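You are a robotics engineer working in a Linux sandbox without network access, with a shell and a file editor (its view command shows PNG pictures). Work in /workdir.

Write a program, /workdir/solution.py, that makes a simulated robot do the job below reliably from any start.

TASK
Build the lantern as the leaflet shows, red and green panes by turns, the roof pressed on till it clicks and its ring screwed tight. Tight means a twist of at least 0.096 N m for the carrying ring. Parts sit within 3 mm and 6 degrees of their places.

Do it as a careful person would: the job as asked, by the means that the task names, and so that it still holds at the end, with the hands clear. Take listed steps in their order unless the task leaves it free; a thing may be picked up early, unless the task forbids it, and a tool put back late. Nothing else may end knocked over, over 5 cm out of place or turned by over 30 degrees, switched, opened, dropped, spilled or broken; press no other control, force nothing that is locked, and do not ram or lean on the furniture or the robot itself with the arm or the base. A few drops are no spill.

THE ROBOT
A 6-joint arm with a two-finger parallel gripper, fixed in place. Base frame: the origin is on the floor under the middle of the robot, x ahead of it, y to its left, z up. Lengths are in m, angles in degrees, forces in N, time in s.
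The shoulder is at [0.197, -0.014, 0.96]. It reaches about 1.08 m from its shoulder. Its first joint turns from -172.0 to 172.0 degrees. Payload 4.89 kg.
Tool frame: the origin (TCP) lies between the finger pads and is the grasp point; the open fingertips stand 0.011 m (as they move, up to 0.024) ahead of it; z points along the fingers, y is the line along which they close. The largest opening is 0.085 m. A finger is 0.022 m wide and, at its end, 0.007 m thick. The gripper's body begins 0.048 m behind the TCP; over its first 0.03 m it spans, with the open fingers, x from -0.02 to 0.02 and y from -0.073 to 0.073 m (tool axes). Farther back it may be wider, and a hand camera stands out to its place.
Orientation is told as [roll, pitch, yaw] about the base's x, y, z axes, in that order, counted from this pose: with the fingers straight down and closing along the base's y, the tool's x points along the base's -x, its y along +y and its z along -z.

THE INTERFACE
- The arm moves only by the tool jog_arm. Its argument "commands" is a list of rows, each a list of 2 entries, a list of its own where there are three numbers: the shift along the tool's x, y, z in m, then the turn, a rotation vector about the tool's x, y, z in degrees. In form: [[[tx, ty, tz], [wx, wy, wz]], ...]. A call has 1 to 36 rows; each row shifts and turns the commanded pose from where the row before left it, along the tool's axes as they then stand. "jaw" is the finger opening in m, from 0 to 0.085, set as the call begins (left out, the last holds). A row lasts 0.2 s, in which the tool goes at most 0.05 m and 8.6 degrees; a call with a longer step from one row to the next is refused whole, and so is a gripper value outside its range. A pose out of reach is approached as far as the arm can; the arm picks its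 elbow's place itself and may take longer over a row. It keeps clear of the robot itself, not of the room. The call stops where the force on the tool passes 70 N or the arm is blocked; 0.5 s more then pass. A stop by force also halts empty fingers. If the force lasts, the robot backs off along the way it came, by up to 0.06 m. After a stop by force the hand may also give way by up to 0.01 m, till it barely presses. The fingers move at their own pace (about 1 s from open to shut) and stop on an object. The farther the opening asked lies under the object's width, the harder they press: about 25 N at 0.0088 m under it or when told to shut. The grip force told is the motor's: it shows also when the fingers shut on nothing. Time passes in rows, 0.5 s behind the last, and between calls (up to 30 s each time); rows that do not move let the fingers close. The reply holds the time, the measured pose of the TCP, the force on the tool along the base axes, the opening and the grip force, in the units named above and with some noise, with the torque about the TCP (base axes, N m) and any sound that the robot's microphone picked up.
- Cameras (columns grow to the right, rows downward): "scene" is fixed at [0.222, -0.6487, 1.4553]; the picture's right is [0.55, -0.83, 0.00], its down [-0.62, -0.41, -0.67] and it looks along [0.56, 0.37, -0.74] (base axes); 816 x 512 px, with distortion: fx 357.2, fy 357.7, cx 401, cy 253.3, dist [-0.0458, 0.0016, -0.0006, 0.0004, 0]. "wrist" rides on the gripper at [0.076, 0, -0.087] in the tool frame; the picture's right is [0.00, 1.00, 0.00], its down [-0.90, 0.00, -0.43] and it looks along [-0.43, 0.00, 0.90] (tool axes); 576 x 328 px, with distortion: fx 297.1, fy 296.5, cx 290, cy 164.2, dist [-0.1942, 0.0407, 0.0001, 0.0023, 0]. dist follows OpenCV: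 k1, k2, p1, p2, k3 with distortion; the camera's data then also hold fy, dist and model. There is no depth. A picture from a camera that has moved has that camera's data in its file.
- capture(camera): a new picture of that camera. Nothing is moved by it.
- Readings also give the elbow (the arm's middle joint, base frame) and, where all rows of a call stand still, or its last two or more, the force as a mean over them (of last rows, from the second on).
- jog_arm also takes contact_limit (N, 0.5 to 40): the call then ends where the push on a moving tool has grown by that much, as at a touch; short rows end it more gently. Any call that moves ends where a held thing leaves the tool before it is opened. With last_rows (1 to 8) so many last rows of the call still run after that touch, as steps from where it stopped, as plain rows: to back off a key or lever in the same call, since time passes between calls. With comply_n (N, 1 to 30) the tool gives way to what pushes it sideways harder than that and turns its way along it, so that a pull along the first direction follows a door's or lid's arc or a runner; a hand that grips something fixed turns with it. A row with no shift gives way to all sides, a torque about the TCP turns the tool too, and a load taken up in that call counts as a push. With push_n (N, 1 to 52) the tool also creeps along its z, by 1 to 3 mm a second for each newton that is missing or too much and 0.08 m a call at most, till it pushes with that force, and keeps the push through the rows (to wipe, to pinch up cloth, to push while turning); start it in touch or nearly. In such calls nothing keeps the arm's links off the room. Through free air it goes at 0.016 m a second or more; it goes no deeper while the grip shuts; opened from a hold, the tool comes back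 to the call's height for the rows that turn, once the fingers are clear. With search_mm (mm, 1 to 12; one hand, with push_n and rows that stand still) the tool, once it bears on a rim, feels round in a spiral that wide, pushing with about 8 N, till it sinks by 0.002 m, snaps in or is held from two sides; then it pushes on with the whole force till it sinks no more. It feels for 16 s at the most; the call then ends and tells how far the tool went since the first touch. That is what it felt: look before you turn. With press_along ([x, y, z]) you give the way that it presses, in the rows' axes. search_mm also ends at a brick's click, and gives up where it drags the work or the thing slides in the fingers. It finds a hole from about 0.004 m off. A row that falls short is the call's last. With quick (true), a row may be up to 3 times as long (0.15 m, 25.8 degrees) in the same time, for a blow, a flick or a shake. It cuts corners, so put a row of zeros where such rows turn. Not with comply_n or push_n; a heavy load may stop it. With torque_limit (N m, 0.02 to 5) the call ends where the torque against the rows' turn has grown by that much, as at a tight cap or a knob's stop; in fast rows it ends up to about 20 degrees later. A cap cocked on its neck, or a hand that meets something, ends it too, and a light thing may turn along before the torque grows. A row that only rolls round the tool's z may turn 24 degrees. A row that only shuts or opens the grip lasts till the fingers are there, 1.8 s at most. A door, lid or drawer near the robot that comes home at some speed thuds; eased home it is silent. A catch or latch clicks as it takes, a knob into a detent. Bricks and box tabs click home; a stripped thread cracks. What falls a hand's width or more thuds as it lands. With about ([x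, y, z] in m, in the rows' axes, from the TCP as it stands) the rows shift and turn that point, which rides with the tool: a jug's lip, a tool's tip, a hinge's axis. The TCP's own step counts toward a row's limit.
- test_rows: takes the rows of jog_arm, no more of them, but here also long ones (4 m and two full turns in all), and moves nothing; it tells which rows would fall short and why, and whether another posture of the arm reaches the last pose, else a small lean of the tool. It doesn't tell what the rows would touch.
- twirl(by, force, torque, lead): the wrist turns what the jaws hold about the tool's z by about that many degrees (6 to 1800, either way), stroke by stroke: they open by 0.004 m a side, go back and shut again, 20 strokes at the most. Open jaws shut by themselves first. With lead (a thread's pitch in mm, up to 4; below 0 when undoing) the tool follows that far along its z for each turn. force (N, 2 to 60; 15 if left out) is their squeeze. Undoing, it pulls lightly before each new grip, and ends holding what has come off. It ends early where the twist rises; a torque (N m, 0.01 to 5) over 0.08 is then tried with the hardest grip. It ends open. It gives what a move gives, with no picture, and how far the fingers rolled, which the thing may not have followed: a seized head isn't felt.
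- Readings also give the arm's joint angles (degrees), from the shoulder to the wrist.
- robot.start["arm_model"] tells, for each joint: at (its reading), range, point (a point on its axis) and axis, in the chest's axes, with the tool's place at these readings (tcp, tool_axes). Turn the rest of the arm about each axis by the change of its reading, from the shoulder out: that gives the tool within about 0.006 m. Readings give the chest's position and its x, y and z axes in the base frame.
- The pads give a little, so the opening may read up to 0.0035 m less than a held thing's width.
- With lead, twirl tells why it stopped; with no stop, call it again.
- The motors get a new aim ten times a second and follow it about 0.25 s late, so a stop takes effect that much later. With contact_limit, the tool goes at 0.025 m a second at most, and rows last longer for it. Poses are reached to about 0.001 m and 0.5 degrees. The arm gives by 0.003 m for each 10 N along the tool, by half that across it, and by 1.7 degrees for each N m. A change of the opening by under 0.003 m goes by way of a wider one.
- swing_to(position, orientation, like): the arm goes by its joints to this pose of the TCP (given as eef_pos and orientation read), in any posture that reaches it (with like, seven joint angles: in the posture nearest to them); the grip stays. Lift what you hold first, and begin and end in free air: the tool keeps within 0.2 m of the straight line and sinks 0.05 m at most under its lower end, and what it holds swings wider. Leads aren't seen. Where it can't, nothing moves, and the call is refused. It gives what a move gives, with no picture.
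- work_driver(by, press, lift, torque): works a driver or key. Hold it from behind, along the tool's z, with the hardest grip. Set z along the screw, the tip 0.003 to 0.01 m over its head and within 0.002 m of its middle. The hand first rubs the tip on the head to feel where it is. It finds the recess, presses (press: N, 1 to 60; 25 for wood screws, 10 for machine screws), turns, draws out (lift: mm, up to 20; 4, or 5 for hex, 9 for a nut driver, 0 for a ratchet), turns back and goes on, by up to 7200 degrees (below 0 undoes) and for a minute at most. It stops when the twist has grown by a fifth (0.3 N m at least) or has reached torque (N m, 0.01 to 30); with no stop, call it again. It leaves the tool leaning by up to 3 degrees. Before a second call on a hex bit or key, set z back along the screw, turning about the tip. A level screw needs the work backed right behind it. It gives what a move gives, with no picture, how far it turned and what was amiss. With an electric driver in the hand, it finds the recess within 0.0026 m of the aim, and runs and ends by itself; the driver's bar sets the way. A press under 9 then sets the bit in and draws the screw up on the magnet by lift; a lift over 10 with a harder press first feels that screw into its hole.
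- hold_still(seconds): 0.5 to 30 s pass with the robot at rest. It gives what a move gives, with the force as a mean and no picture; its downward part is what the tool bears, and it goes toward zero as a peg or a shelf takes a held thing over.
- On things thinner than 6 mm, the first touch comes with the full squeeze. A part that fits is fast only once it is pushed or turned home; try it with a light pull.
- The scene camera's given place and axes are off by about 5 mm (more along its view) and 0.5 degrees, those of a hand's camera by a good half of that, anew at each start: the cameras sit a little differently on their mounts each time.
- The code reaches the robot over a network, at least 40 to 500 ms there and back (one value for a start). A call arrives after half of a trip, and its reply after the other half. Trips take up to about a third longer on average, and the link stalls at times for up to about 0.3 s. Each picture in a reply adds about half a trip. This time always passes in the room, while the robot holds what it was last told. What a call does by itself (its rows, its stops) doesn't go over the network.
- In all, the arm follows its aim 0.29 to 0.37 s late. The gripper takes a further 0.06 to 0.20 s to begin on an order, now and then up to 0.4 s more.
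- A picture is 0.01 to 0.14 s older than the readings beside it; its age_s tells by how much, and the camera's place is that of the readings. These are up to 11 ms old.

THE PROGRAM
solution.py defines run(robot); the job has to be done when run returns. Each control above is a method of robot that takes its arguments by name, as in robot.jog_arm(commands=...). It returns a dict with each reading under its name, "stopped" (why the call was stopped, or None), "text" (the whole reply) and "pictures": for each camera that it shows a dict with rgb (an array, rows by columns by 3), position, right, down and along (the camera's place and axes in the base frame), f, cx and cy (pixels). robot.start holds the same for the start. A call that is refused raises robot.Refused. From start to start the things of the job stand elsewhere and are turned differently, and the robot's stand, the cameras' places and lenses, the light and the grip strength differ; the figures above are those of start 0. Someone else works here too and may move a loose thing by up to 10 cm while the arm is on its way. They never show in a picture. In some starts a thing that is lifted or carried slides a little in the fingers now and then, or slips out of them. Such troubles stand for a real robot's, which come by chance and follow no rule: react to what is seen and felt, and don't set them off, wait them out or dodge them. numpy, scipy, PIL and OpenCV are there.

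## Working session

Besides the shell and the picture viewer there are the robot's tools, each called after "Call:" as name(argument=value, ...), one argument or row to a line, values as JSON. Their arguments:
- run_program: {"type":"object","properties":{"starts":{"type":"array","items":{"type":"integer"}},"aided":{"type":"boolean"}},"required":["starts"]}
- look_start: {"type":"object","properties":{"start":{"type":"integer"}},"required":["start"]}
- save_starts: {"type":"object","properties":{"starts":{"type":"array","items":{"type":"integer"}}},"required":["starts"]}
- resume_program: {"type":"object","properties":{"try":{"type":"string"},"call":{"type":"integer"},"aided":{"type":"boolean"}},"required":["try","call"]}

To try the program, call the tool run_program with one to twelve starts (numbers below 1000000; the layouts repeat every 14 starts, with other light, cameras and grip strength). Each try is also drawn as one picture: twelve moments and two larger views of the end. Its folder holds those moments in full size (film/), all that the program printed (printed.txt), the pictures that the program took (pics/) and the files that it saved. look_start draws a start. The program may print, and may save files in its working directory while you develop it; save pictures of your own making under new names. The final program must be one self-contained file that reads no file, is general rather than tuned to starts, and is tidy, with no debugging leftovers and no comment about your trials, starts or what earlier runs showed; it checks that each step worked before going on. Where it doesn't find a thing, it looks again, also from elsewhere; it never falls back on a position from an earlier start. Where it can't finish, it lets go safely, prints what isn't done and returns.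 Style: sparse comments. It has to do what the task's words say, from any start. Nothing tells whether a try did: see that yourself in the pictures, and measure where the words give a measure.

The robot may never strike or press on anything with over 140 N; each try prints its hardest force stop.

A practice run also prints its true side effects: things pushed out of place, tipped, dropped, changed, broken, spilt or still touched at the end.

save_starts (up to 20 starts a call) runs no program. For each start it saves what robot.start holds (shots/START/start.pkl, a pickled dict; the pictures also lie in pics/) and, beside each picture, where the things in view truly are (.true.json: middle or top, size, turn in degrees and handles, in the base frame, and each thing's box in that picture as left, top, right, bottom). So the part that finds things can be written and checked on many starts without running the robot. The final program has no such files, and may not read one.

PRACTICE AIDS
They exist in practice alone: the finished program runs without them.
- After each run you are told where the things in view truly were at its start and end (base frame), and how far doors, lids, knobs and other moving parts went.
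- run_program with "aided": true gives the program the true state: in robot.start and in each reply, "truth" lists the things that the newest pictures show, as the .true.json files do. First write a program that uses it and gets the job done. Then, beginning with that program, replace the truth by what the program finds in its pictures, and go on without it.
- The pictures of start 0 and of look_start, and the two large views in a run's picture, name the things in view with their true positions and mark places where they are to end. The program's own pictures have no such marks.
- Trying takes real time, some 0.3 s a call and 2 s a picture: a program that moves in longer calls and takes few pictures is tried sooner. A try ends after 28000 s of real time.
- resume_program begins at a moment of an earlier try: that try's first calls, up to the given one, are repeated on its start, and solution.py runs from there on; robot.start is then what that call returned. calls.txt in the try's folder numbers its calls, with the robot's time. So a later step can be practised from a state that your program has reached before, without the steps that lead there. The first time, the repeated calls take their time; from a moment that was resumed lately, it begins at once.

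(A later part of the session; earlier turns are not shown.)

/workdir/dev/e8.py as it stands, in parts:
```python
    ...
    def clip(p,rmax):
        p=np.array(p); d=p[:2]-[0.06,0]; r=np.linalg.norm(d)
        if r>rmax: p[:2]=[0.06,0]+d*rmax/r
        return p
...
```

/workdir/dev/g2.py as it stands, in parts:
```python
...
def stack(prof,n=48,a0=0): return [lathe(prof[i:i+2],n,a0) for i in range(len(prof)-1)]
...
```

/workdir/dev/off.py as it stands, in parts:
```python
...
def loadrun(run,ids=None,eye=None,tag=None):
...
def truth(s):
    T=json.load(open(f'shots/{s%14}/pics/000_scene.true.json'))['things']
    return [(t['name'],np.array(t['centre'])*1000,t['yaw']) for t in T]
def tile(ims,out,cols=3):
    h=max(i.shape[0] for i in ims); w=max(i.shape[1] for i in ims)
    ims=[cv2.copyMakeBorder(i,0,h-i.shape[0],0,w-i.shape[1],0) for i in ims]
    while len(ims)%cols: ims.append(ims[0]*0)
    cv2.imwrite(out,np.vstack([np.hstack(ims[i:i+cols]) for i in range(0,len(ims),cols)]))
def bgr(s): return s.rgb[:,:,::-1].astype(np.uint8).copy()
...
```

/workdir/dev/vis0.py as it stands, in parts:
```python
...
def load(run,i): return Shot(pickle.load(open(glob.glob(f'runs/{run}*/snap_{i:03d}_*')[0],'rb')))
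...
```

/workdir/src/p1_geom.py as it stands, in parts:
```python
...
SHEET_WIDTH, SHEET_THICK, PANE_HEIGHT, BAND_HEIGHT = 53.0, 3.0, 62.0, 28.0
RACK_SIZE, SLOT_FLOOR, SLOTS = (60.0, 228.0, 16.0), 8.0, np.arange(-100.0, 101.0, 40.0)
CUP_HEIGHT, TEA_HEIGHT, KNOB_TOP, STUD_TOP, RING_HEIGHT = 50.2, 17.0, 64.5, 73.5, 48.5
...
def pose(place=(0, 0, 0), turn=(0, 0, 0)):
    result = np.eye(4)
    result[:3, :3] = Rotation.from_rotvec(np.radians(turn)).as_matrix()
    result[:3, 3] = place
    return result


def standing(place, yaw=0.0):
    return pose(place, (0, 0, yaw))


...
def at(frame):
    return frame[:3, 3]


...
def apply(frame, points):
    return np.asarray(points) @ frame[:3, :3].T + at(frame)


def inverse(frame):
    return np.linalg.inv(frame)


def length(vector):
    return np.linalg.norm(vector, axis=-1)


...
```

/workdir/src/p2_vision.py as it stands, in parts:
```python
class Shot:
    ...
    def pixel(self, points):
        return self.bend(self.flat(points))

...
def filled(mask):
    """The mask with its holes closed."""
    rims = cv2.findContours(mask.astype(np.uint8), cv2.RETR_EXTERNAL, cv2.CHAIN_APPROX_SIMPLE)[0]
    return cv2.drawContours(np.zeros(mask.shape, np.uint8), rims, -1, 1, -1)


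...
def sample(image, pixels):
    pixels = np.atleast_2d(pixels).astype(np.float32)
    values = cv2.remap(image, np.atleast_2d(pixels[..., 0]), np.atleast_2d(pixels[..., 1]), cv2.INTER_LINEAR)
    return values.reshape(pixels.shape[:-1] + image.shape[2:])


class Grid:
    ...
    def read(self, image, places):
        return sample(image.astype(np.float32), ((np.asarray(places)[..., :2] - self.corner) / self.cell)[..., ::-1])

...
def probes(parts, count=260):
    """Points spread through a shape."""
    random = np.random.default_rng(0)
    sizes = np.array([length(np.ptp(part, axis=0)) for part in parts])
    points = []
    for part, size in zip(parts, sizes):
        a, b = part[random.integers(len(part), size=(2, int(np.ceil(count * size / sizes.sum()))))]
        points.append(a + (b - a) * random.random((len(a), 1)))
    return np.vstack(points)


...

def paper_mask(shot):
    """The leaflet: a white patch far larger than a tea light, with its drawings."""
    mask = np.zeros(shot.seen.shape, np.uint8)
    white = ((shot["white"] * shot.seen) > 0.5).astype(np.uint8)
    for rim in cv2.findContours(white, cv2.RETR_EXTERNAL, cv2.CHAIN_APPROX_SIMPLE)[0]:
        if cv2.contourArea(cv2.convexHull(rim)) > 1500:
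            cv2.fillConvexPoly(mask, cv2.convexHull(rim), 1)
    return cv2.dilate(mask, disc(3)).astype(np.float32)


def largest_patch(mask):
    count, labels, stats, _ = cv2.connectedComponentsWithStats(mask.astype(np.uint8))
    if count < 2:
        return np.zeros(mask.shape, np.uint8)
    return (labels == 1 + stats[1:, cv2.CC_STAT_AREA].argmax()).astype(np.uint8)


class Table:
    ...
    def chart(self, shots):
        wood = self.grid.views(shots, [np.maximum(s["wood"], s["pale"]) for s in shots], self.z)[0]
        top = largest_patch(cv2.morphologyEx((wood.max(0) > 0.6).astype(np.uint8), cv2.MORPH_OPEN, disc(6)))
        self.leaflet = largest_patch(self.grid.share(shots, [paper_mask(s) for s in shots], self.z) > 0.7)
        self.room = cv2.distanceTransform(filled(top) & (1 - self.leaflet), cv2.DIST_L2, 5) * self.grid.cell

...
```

View /workdir/v/a.png

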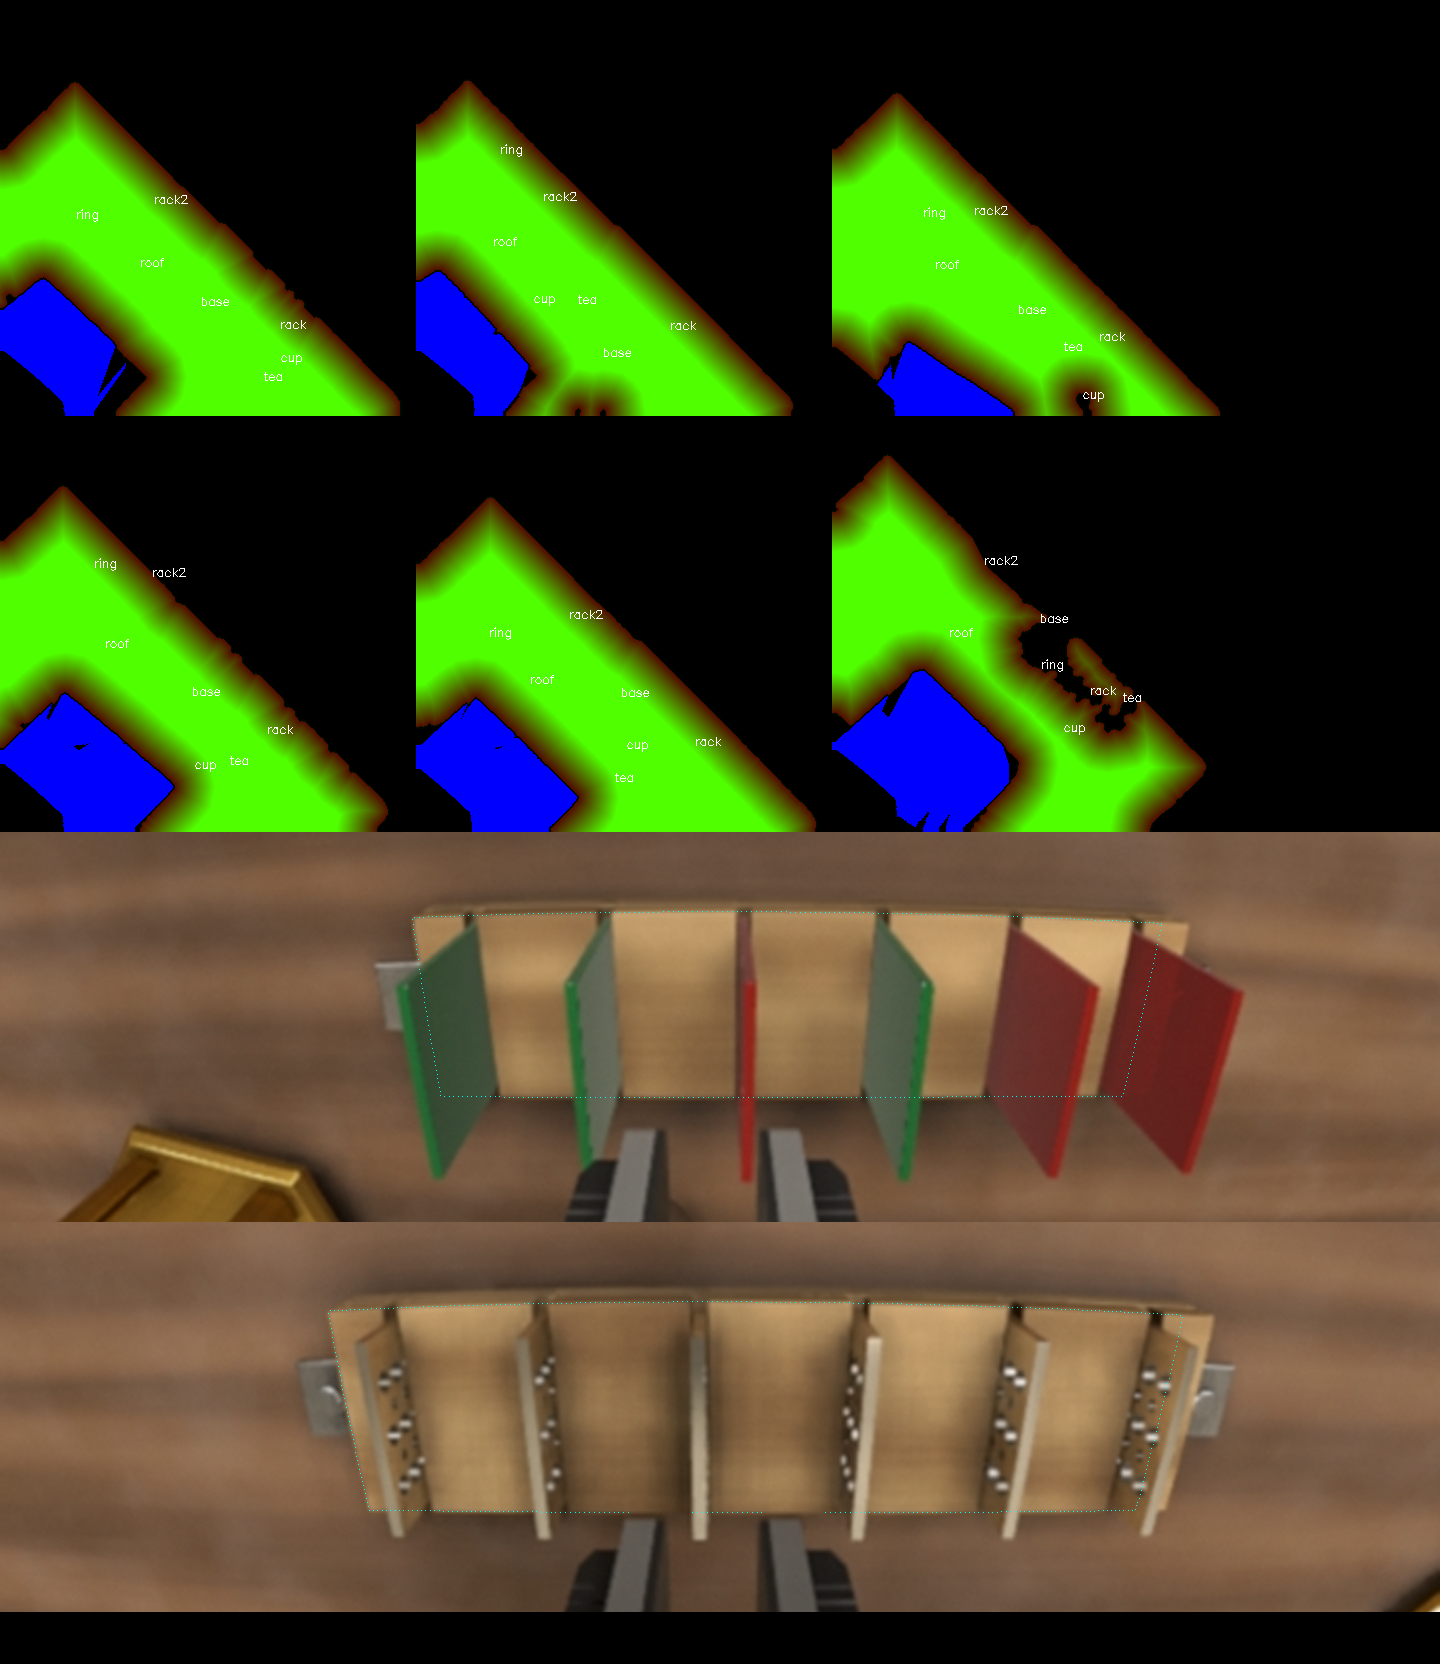

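```bash
cd /workdir; python3 - <<'E'
s=open('src/p1_geom.py').read()
s=s.replace('(60.0, 228.0, 16.0)','(60.0, 238.0, 16.0)')
open('src/p1_geom.py','w').write(s)
s=open('src/p2_vision.py').read()
s=s.replace('''        a, b = part[random.integers(len(part), size=(2, int(np.ceil(count * size / sizes.sum()))))]
        points.append(a + (b - a) * random.random((len(a), 1)))
''','''        corners = part[random.integers(len(part), size=(int(np.ceil(count * size / sizes.sum())), 3))]
        mixed = (corners * random.dirichlet([0.6] * 3, len(corners))[..., None]).sum(1)
        points.append(0.9 * mixed + 0.1 * part.mean(0))
''')
s=s.replace('''white = ((shot["white"] * shot.seen) > 0.5).astype(np.uint8)''','''white = (shot["white"] * (1 - shot["brass"]) * shot.seen > 0.5).astype(np.uint8)''')
s=s.replace('''        self.leaflet = largest_patch(''','''        cv2.fillConvexPoly(top, cv2.convexHull(cv2.findNonZero(top)), 1)
        self.leaflet = largest_patch(''').replace("cv2.distanceTransform(filled(top) &","cv2.distanceTransform(top &")
s=s.replace('''def paper_mask''','''def sight_sheet(shot, frame, height, colour, across=0.0, along=6.0, down=0.0):
    """Finds a sheet that is seen edge-on, within so much of the pose. Returns its pose and how plain it is."""
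    def look(image, x, y, z):
        points = np.stack(np.broadcast_arrays(x, y, z), -1).astype(float)
        return sample(image, shot.pixel(apply(frame, points.reshape(-1, 3)))).reshape(points.shape[:-1] + image.shape[2:])

    half, mask = SHEET_WIDTH / 2, shot[colour]
    span = np.linspace(3 - half, half - 3, 16)
    ys = np.arange(-across, across + 0.1, 0.25)
    strips = look(mask, span, (ys[:, None] + [-2.5, -1, 0, 1, 2.5])[..., None], height).mean(2)
    y = ys[(strips @ [-1, 1, 1, 1, -1] - 0.01 * abs(ys)).argmax()]
    near = half * np.sign(at(inverse(frame) @ shot.camera)[0])
    x, z = np.meshgrid(np.arange(-along, along + 0.1, 0.2), np.arange(-down, down / 5 + 0.1, 0.25))
    tones = np.log(cv2.GaussianBlur(shot.rgb, (0, 0), 0.6) + 12)

    def contrast(first, second):
        return np.sqrt(length(look(tones, *first) - look(tones, *second)))

    top = z + height
    inside = look(mask, x[..., None] + span, y, top[..., None]).mean(2)
    beyond = look(mask, x - near * 1.1, y, top)
    score = (contrast((x - near - 1, y, top), (x - near + 1, y, top))
             + contrast((x + near - 0.8, y, top), (x + near + 0.8, y, top))
             + 0.7 * contrast((x + near, y, z - 2), (x + near, y, z + 2))
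             + inside - 0.7 * beyond - 0.02 * abs(x) - 0.005 * abs(z))
    best = np.unravel_index(score.argmax(), score.shape)
    return frame @ pose((x[best], y, z[best])), float(inside[best] - 0.5 * beyond[best])


def paper_mask''')
open('src/p2_vision.py','w').write(s)
E
python3 dev/t4.py | cut -c1-150 | grep -v '^roof'
cat > dev/t5.py <<'E'
exec(open('/workdir/dev/off.py').read())
H={1:[-1.63,0.69,-2.34,0.06,-0.2,-0.1],3:[1.33,3.9,2.36,-0.04,0.42,-0.08],6:[1.11,0.72,-2.83,0.19,0.21,-0.01],7:[2.43,1.45,1.22,-0.25,0.15,0.21],10:[-0.29,-0.44,0.65,-0.24,0.2,0.49]}
for st,h in H.items():
    A=loadrun(f'011_start{st}'); A[0].eye.mount=pose(h[:3],h[3:])
    for s,n,hh,col in ((A[-3],'pane',62,'red'),(A[-2],'band',28,'grey')):
        c=[c for m,c,y in truth(st) if n in m][3]; u,v=np.round([(c[0]-c[1])/2**.5,(c[0]+c[1])/2**.5],-1)
        F=standing([(u+v)/2**.5,(v-u)/2**.5,748],-45); t0=time.time()
        f,q=sight_sheet(s,F,hh,col,6,10); print(st,n,at(inverse(F)@f),round(q,2),round(time.time()-t0,3))
h=np.load('dev/h0.npy'); eye=loadrun('002_start0')[0].eye; eye.mount=pose(h[:3]*1000,np.degrees(h[3:]))
for run,hh,dep in (('005_start0',62,13),('006_start0',28,12)):
  for k,s in enumerate(loadrun(run,eye=eye)):
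    if s.tag[4:] in('held','above'):
        F=s.tool@pose((0,0,24-dep+hh),(0,180,0)); t0=time.time()
        f,q=sight_sheet(s,F,hh,'grey' if hh==28 else 'red' if k<18 else 'green',0,6,12); print(s.tag,at(inverse(F)@f),round(q,2),round(time.time()-t0,3))
E
python3 dev/t5.py
```

```text
base 0.91  839.33 -272.48  726.00 yaw  50.00 |  839.49 -273.01  735.83 yaw  47.35 [0.   0.94 0.94 0.93] truth (array([ 838., -272.,  795.]), -133.0) 0
cup 0.48 1007.33  -41.48  735.83 yaw   0.00 | 1009.79  -34.56  735.83 yaw   0.00 [0.   0.48 0.2  0.2 ] truth (array([1008.,  -34.,  765.]), 44.0) 0.16
rack 0.59  935.33  -26.48  735.83 yaw -228.00 |  929.69  -19.48  735.83 yaw -224.99 [0.   0.09 0.14 0.4 ] truth [912.17 -35.5  779.  ] 0.34 0.02
rack 0.48  530.33 -425.48  735.83 yaw -222.00 |  530.35 -418.71  735.83 yaw -225.09 [0.34 0.39 0.47 0.5 ] truth [ 530.33 -417.17  762.  ] 0.36 0.02
ring 0.65  575.33 -647.48  735.83 yaw  90.00 |  579.08 -648.04  735.83 yaw  66.42 [0.86 0.66 0.64 0.  ] truth  0.22 0.06
tea 0.89 1067.33  -83.48  735.83 yaw   0.00 | 1064.97  -83.83  735.83 yaw   0.00 [0.  1.  0.7 0. ] truth (array([1064.,  -84.,  748.]), -134.0) 0.03 0
   rack  926.08  -20.92  740.00 yaw -225.05 [0.46] 669.6274466018463 640.0453380453905
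   rack  530.52 -416.99  740.00 yaw -225.08 [0.48] 669.9892154305703 80.27432322073045
base 0.88  986.18 -317.27  738.00 yaw   0.00 |  992.53 -315.26  734.91 yaw  -4.10 [0.   0.96 0.97 0.96] truth (array([ 990., -310.,  795.]), 56.0) 0.3
cup 0.91  833.18 -527.27  734.91 yaw   0.00 |  831.65 -523.57  734.91 yaw   0.00 [0.78 0.72 0.65 0.  ] truth (array([ 830., -519.,  765.]), 117.0) 0.1
rack 0.61  920.18 -119.27  734.91 yaw -228.00 |  915.95 -110.26  734.91 yaw -225.20 [0.   0.13 0.22 0.5 ] truth [ 912.17 -106.17  779.  ] 0.33 0.02
rack 0.49  533.18 -491.27  734.91 yaw -222.00 |  530.34 -492.33  734.91 yaw -225.30 [0.31 0.43 0.35 0.  ] truth [ 530.33 -487.83  762.  ] 0.34 0.02
ring 0.63  386.18 -623.27  734.91 yaw -240.00 |  384.97 -625.26  734.91 yaw -223.60 [0.96 0.75 0.   0.  ] truth  0.2 0.06
tea 0.89  836.18 -392.27  734.91 yaw   0.00 |  835.51 -391.00  734.91 yaw   0.00 [0.8 0.7 0.8 1. ] truth (array([ 833., -386.,  748.]), -167.0) 0.03 0
base 0.81  856.80 -317.73  753.00 yaw   0.00 |  865.27 -319.90  741.36 yaw   1.85 [0.72 0.97 0.97 0.95] truth (array([ 867., -318.,  795.]), 122.0) 0.
cup 0.84 1123.80 -122.73  741.36 yaw   0.00 | 1118.73 -123.97  741.36 yaw   0.00 [0.   0.69 0.74 0.  ] truth (array([1119., -122.,  765.]), 23.0) 0.13
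rack 0.59  943.80  -71.73  741.36 yaw -222.00 |  947.99  -72.23  741.36 yaw -225.02 [0.   0.17 0.23 0.4 ] truth [947.5  -70.67 779.  ] 0.34 0.02
rack 0.49  565.80 -455.73  741.36 yaw -222.00 |  565.33 -452.55  741.36 yaw -225.31 [0.28 0.31 0.29 0.2 ] truth [ 565.67 -452.5   762.  ] 0.34 0.02
ring 0.57  571.80 -602.73  741.36 yaw  90.00 |  574.69 -604.58  741.36 yaw  72.18 [0.77 0.82 0.69 0.  ] truth  0.21 0.06
tea 0.91  976.80 -179.73  741.36 yaw   0.00 |  975.33 -179.59  741.36 yaw   0.00 [0.  1.  0.9 1. ] truth (array([ 976., -178.,  748.]), 123.0) 0.02 0.
   rack  948.20  -70.70  740.00 yaw -224.91 [0.38] 720.4733704443634 620.4848726632258
   rack  566.05 -452.55  740.00 yaw -224.91 [0.44] 720.2611643486706 80.25446414142682
base 0.9  763.95 -299.27  738.00 yaw  20.00 |  763.75 -299.26  736.84 yaw  21.60 [0.76 0.93 0.97 0.95] truth (array([ 763., -296.,  795.]), -38.0) 0.2
cup 0.92  982.95 -293.27  736.84 yaw   0.00 |  981.60 -292.01  736.84 yaw   0.00 [0.   0.68 0.68 0.7 ] truth (array([ 981., -288.,  765.]), -101.0) 0.
rack 0.53  877.95  -74.27  736.84 yaw -222.00 |  879.62  -73.38  736.84 yaw -225.16 [0.   0.12 0.23 0.38] truth [876.83 -70.67 779.  ] 0.33 0.02
rack 0.42  496.95 -455.27  736.84 yaw -222.00 |  495.36 -455.03  736.84 yaw -225.30 [0.27 0.27 0.4  0.  ] truth [ 495.  -452.5  762. ] 0.32 0.02
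ring 0.72  376.95 -593.27  736.84 yaw  30.00 |  377.91 -594.31  736.84 yaw  31.87 [0.9  0.82 0.   0.  ] truth  0.21 0.06
tea 0.9  970.95 -185.27  736.84 yaw   0.00 |  968.33 -185.53  736.84 yaw   0.00 [0.   1.   0.95 1.  ] truth (array([ 967., -182.,  748.]), 154.0) 0.02
   rack  877.51  -70.96  740.00 yaw -225.14 [0.43] 670.6692168487236 570.3137895042527
   rack  495.97 -452.82  740.00 yaw -225.19 [0.47] 670.8959168885633 30.513495276794295
base 0.82  758.40 -260.28  753.00 yaw  40.00 |  764.89 -262.19  740.21 yaw  41.03 [0.64 0.94 0.94 0.95] truth (array([ 764., -259.,  795.]), -139.0) 0
cup 0.87  926.40 -245.28  740.21 yaw   0.00 |  921.39 -243.23  740.21 yaw   0.00 [0.   0.63 0.7  0.65] truth (array([ 920., -240.,  765.]), -16.0) 0.1
rack 0.61  938.40  -32.28  740.21 yaw -234.00 |  930.84  -21.97  740.21 yaw -225.13 [0.   0.1  0.21 0.45] truth [912.17 -35.5  779.  ] 0.33 0.02
rack 0.48  530.40 -425.28  740.21 yaw -222.00 |  530.28 -420.17  740.21 yaw -225.23 [0.38 0.32 0.42 0.6 ] truth [ 530.33 -417.17  762.  ] 0.33 0.02
ring 0.55  587.40 -656.28  740.21 yaw  60.00 |  587.47 -657.05  740.21 yaw  65.92 [0.84 0.65 0.66 0.  ] truth  0.21 0.06
tea 0.91 1022.40 -281.28  740.21 yaw   0.00 | 1020.59 -280.79  740.21 yaw   0.00 [0.   0.95 0.85 1.  ] truth (array([1018., -277.,  748.]), -19.0) 0.0
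   rack  926.55  -21.33  740.00 yaw -225.07 [0.49] 670.2509495397387 640.0835499863169
   rack  530.38 -417.64  740.00 yaw -225.14 [0.5] 670.3532464218738 79.7235039959591
base 0.82  614.00 -236.60  756.00 yaw  30.00 |  619.31 -236.19  742.39 yaw  27.07 [0.72 0.89 0.9  0.89] truth (array([ 618., -238.,  795.]), -33.0) 0.
cup 0.94  884.00 -182.60  742.39 yaw   0.00 |  884.17 -180.24  742.39 yaw   0.00 [0.   0.74 0.76 0.64] truth (array([ 883., -182.,  765.]), 113.0) 0.1
rack 0.58  791.00  -92.60  742.39 yaw -228.00 |  787.10  -89.30  742.39 yaw -224.96 [0.   0.07 0.22 0.48] truth [ 770.67 -106.    779.  ] 0.33 0.02
rack 0.35  347.00 -395.60  742.39 yaw  36.00 |  340.09 -411.95  742.39 yaw  42.57 [0.01 0.13 0.54 0.  ] truth [ 388.83 -487.83  762.  ] 0.34 0.02
ring 0.76  422.00 -656.60  742.39 yaw  90.00 |  422.63 -658.54  742.39 yaw  88.55 [0.88 0.94 0.   0.  ] truth  0.19 0.06
tea 0.9  803.00   15.40  742.39 yaw   0.00 |  802.32   16.08  742.39 yaw   0.00 [0. 1. 1. 1.] truth (array([802.,  14., 748.]), -141.0) 0.02 0.01
   rack  785.66  -91.41  740.00 yaw -225.13 [0.47] 620.1767885135841 490.9088734173321
   rack  340.81 -408.71  740.00 yaw  40.61 [0.13] 529.9945400881605 -48.01260690089559
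1 pane [-0.4  -0.75  0.  ] 1.0 0.013
1 band [-0.2 -0.5  0. ] 0.9 0.01
3 pane [0.4 0.  0. ] 1.0 0.006
3 band [ 0.4 -0.   0. ] 0.9 0.007
6 pane [0.6 0.  0. ] 1.0 0.007
6 band [ 0.8 -0.   0. ] 0.94 0.007
7 pane [-0.   -0.25  0.  ] 1.0 0.007
7 band [ 0.6  -0.25  0.  ] 0.84 0.006
10 pane [-0.2   0.25  0.  ] 1.0 0.007
10 band [0.2 0.5 0. ] 0.92 0.007Traceback (most recent call last):
  File "/workdir/dev/t5.py", line 14, in <module>
    f,q=sight_sheet(s,F,hh,'grey' if hh==28 else 'red' if k<18 else 'green',0,6,12); print(s.tag,at(inverse(F)@f),round(q,2),round(time.time()-t0,3))
        ~~~~~~~~~~~^^^^^^^^^^^^^^^^^^^^^^^^^^^^^^^^^^^^^^^^^^^^^^^^^^^^^^^^^^^^^^^^
  File "src/p2_vision.py", line 292, in sight_sheet
    inside = look(mask, x[..., None] + span, y, top[..., None]).mean(2)
             ~~~~^^^^^^^^^^^^^^^^^^^^^^^^^^^^^^^^^^^^^^^^^^^^^^
  File "src/p2_vision.py", line 277, in look
    return sample(image, shot.pixel(apply(frame, points.reshape(-1, 3)))).reshape(points.shape[:-1] + image.shape[2:])
           ~~~~~~^^^^^^^^^^^^^^^^^^^^^^^^^^^^^^^^^^^^^^^^^^^^^^^^^^^^^^^^
  File "src/p2_vision.py", line 102, in sample
    values = cv2.remap(image, np.atleast_2d(pixels[..., 0]), np.atleast_2d(pixels[..., 1]), cv2.INTER_LINEAR)
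cv2.error: OpenCV(4.12.0) /io/opencv/modules/imgproc/src/imgwarp.cpp:1713: error: (-215:Assertion failed) dst.cols < SHRT_MAX && dst.rows < SHRT_MAX && src.cols < SHRT_MAX && src.rows < SHRT_MAX in function 'remap'
```

```bash
cd /workdir; cat > dev/t6.py <<'E'
exec(open('/workdir/dev/off.py').read())
ims=[]
for st,ids in ((10,(0,1,2)),(6,(0,1,2))):
    S=loadrun(f'011_start{st}')
    ims+=[bgr(S[i])[:200] for i in ids]
    ims+=[cv2.applyColorMap(np.clip((cv2.GaussianBlur(S[i]['tint'],(0,0),1)+.1)*640,0,255).astype(np.uint8),cv2.COLORMAP_JET)[:200] for i in ids]
tile(ims,'v/a.png')
E
python3 dev/t6.py
```

```text
(no output)
```

View /workdir/v/a.png

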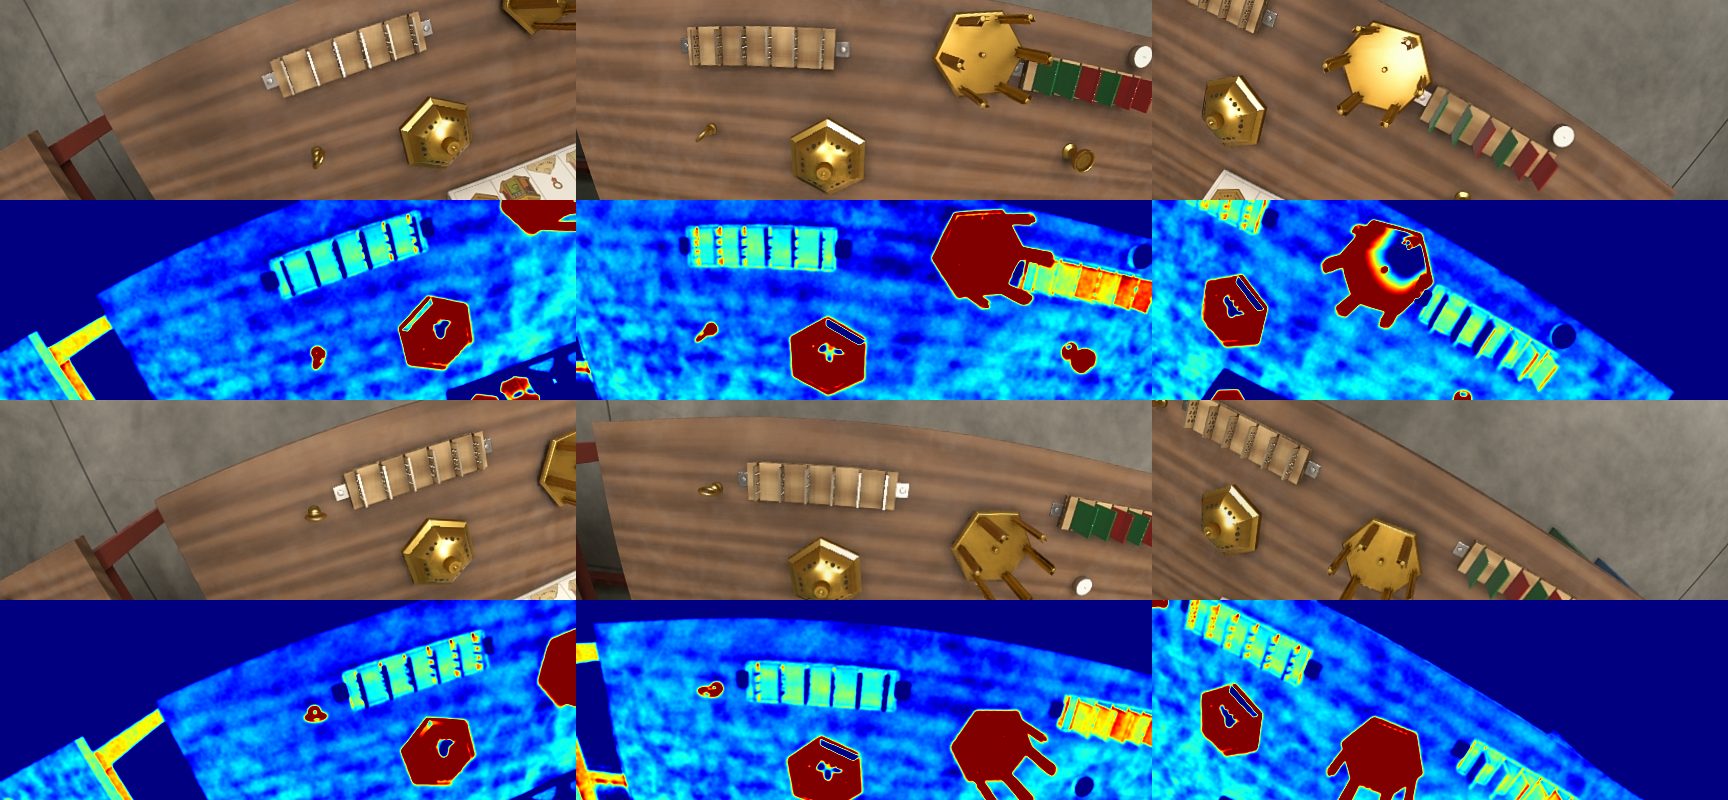

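```bash
cd /workdir; cat > dev/t6.py <<'E'
exec(open('/workdir/dev/off.py').read())
ims=[]
for st,ids in ((10,(0,1,2)),(6,(0,1,2)),(3,(0,1,2)),(1,(0,1,12))):
    S=loadrun(f'011_start{st}')
    for i in ids:
        n=S[i].rgb/S[i].eye.wood; o=(n[...,1]-.583*n[...,0]-.417*n[...,2])/(S[i]['light']+.1)
        ims.append(cv2.applyColorMap(np.clip((cv2.GaussianBlur(o,(0,0),1)+.04)*1600,0,255).astype(np.uint8),cv2.COLORMAP_JET)[:220])
tile(ims,'v/a.png')
E
python3 dev/t6.py
```

```text
(no output)
```

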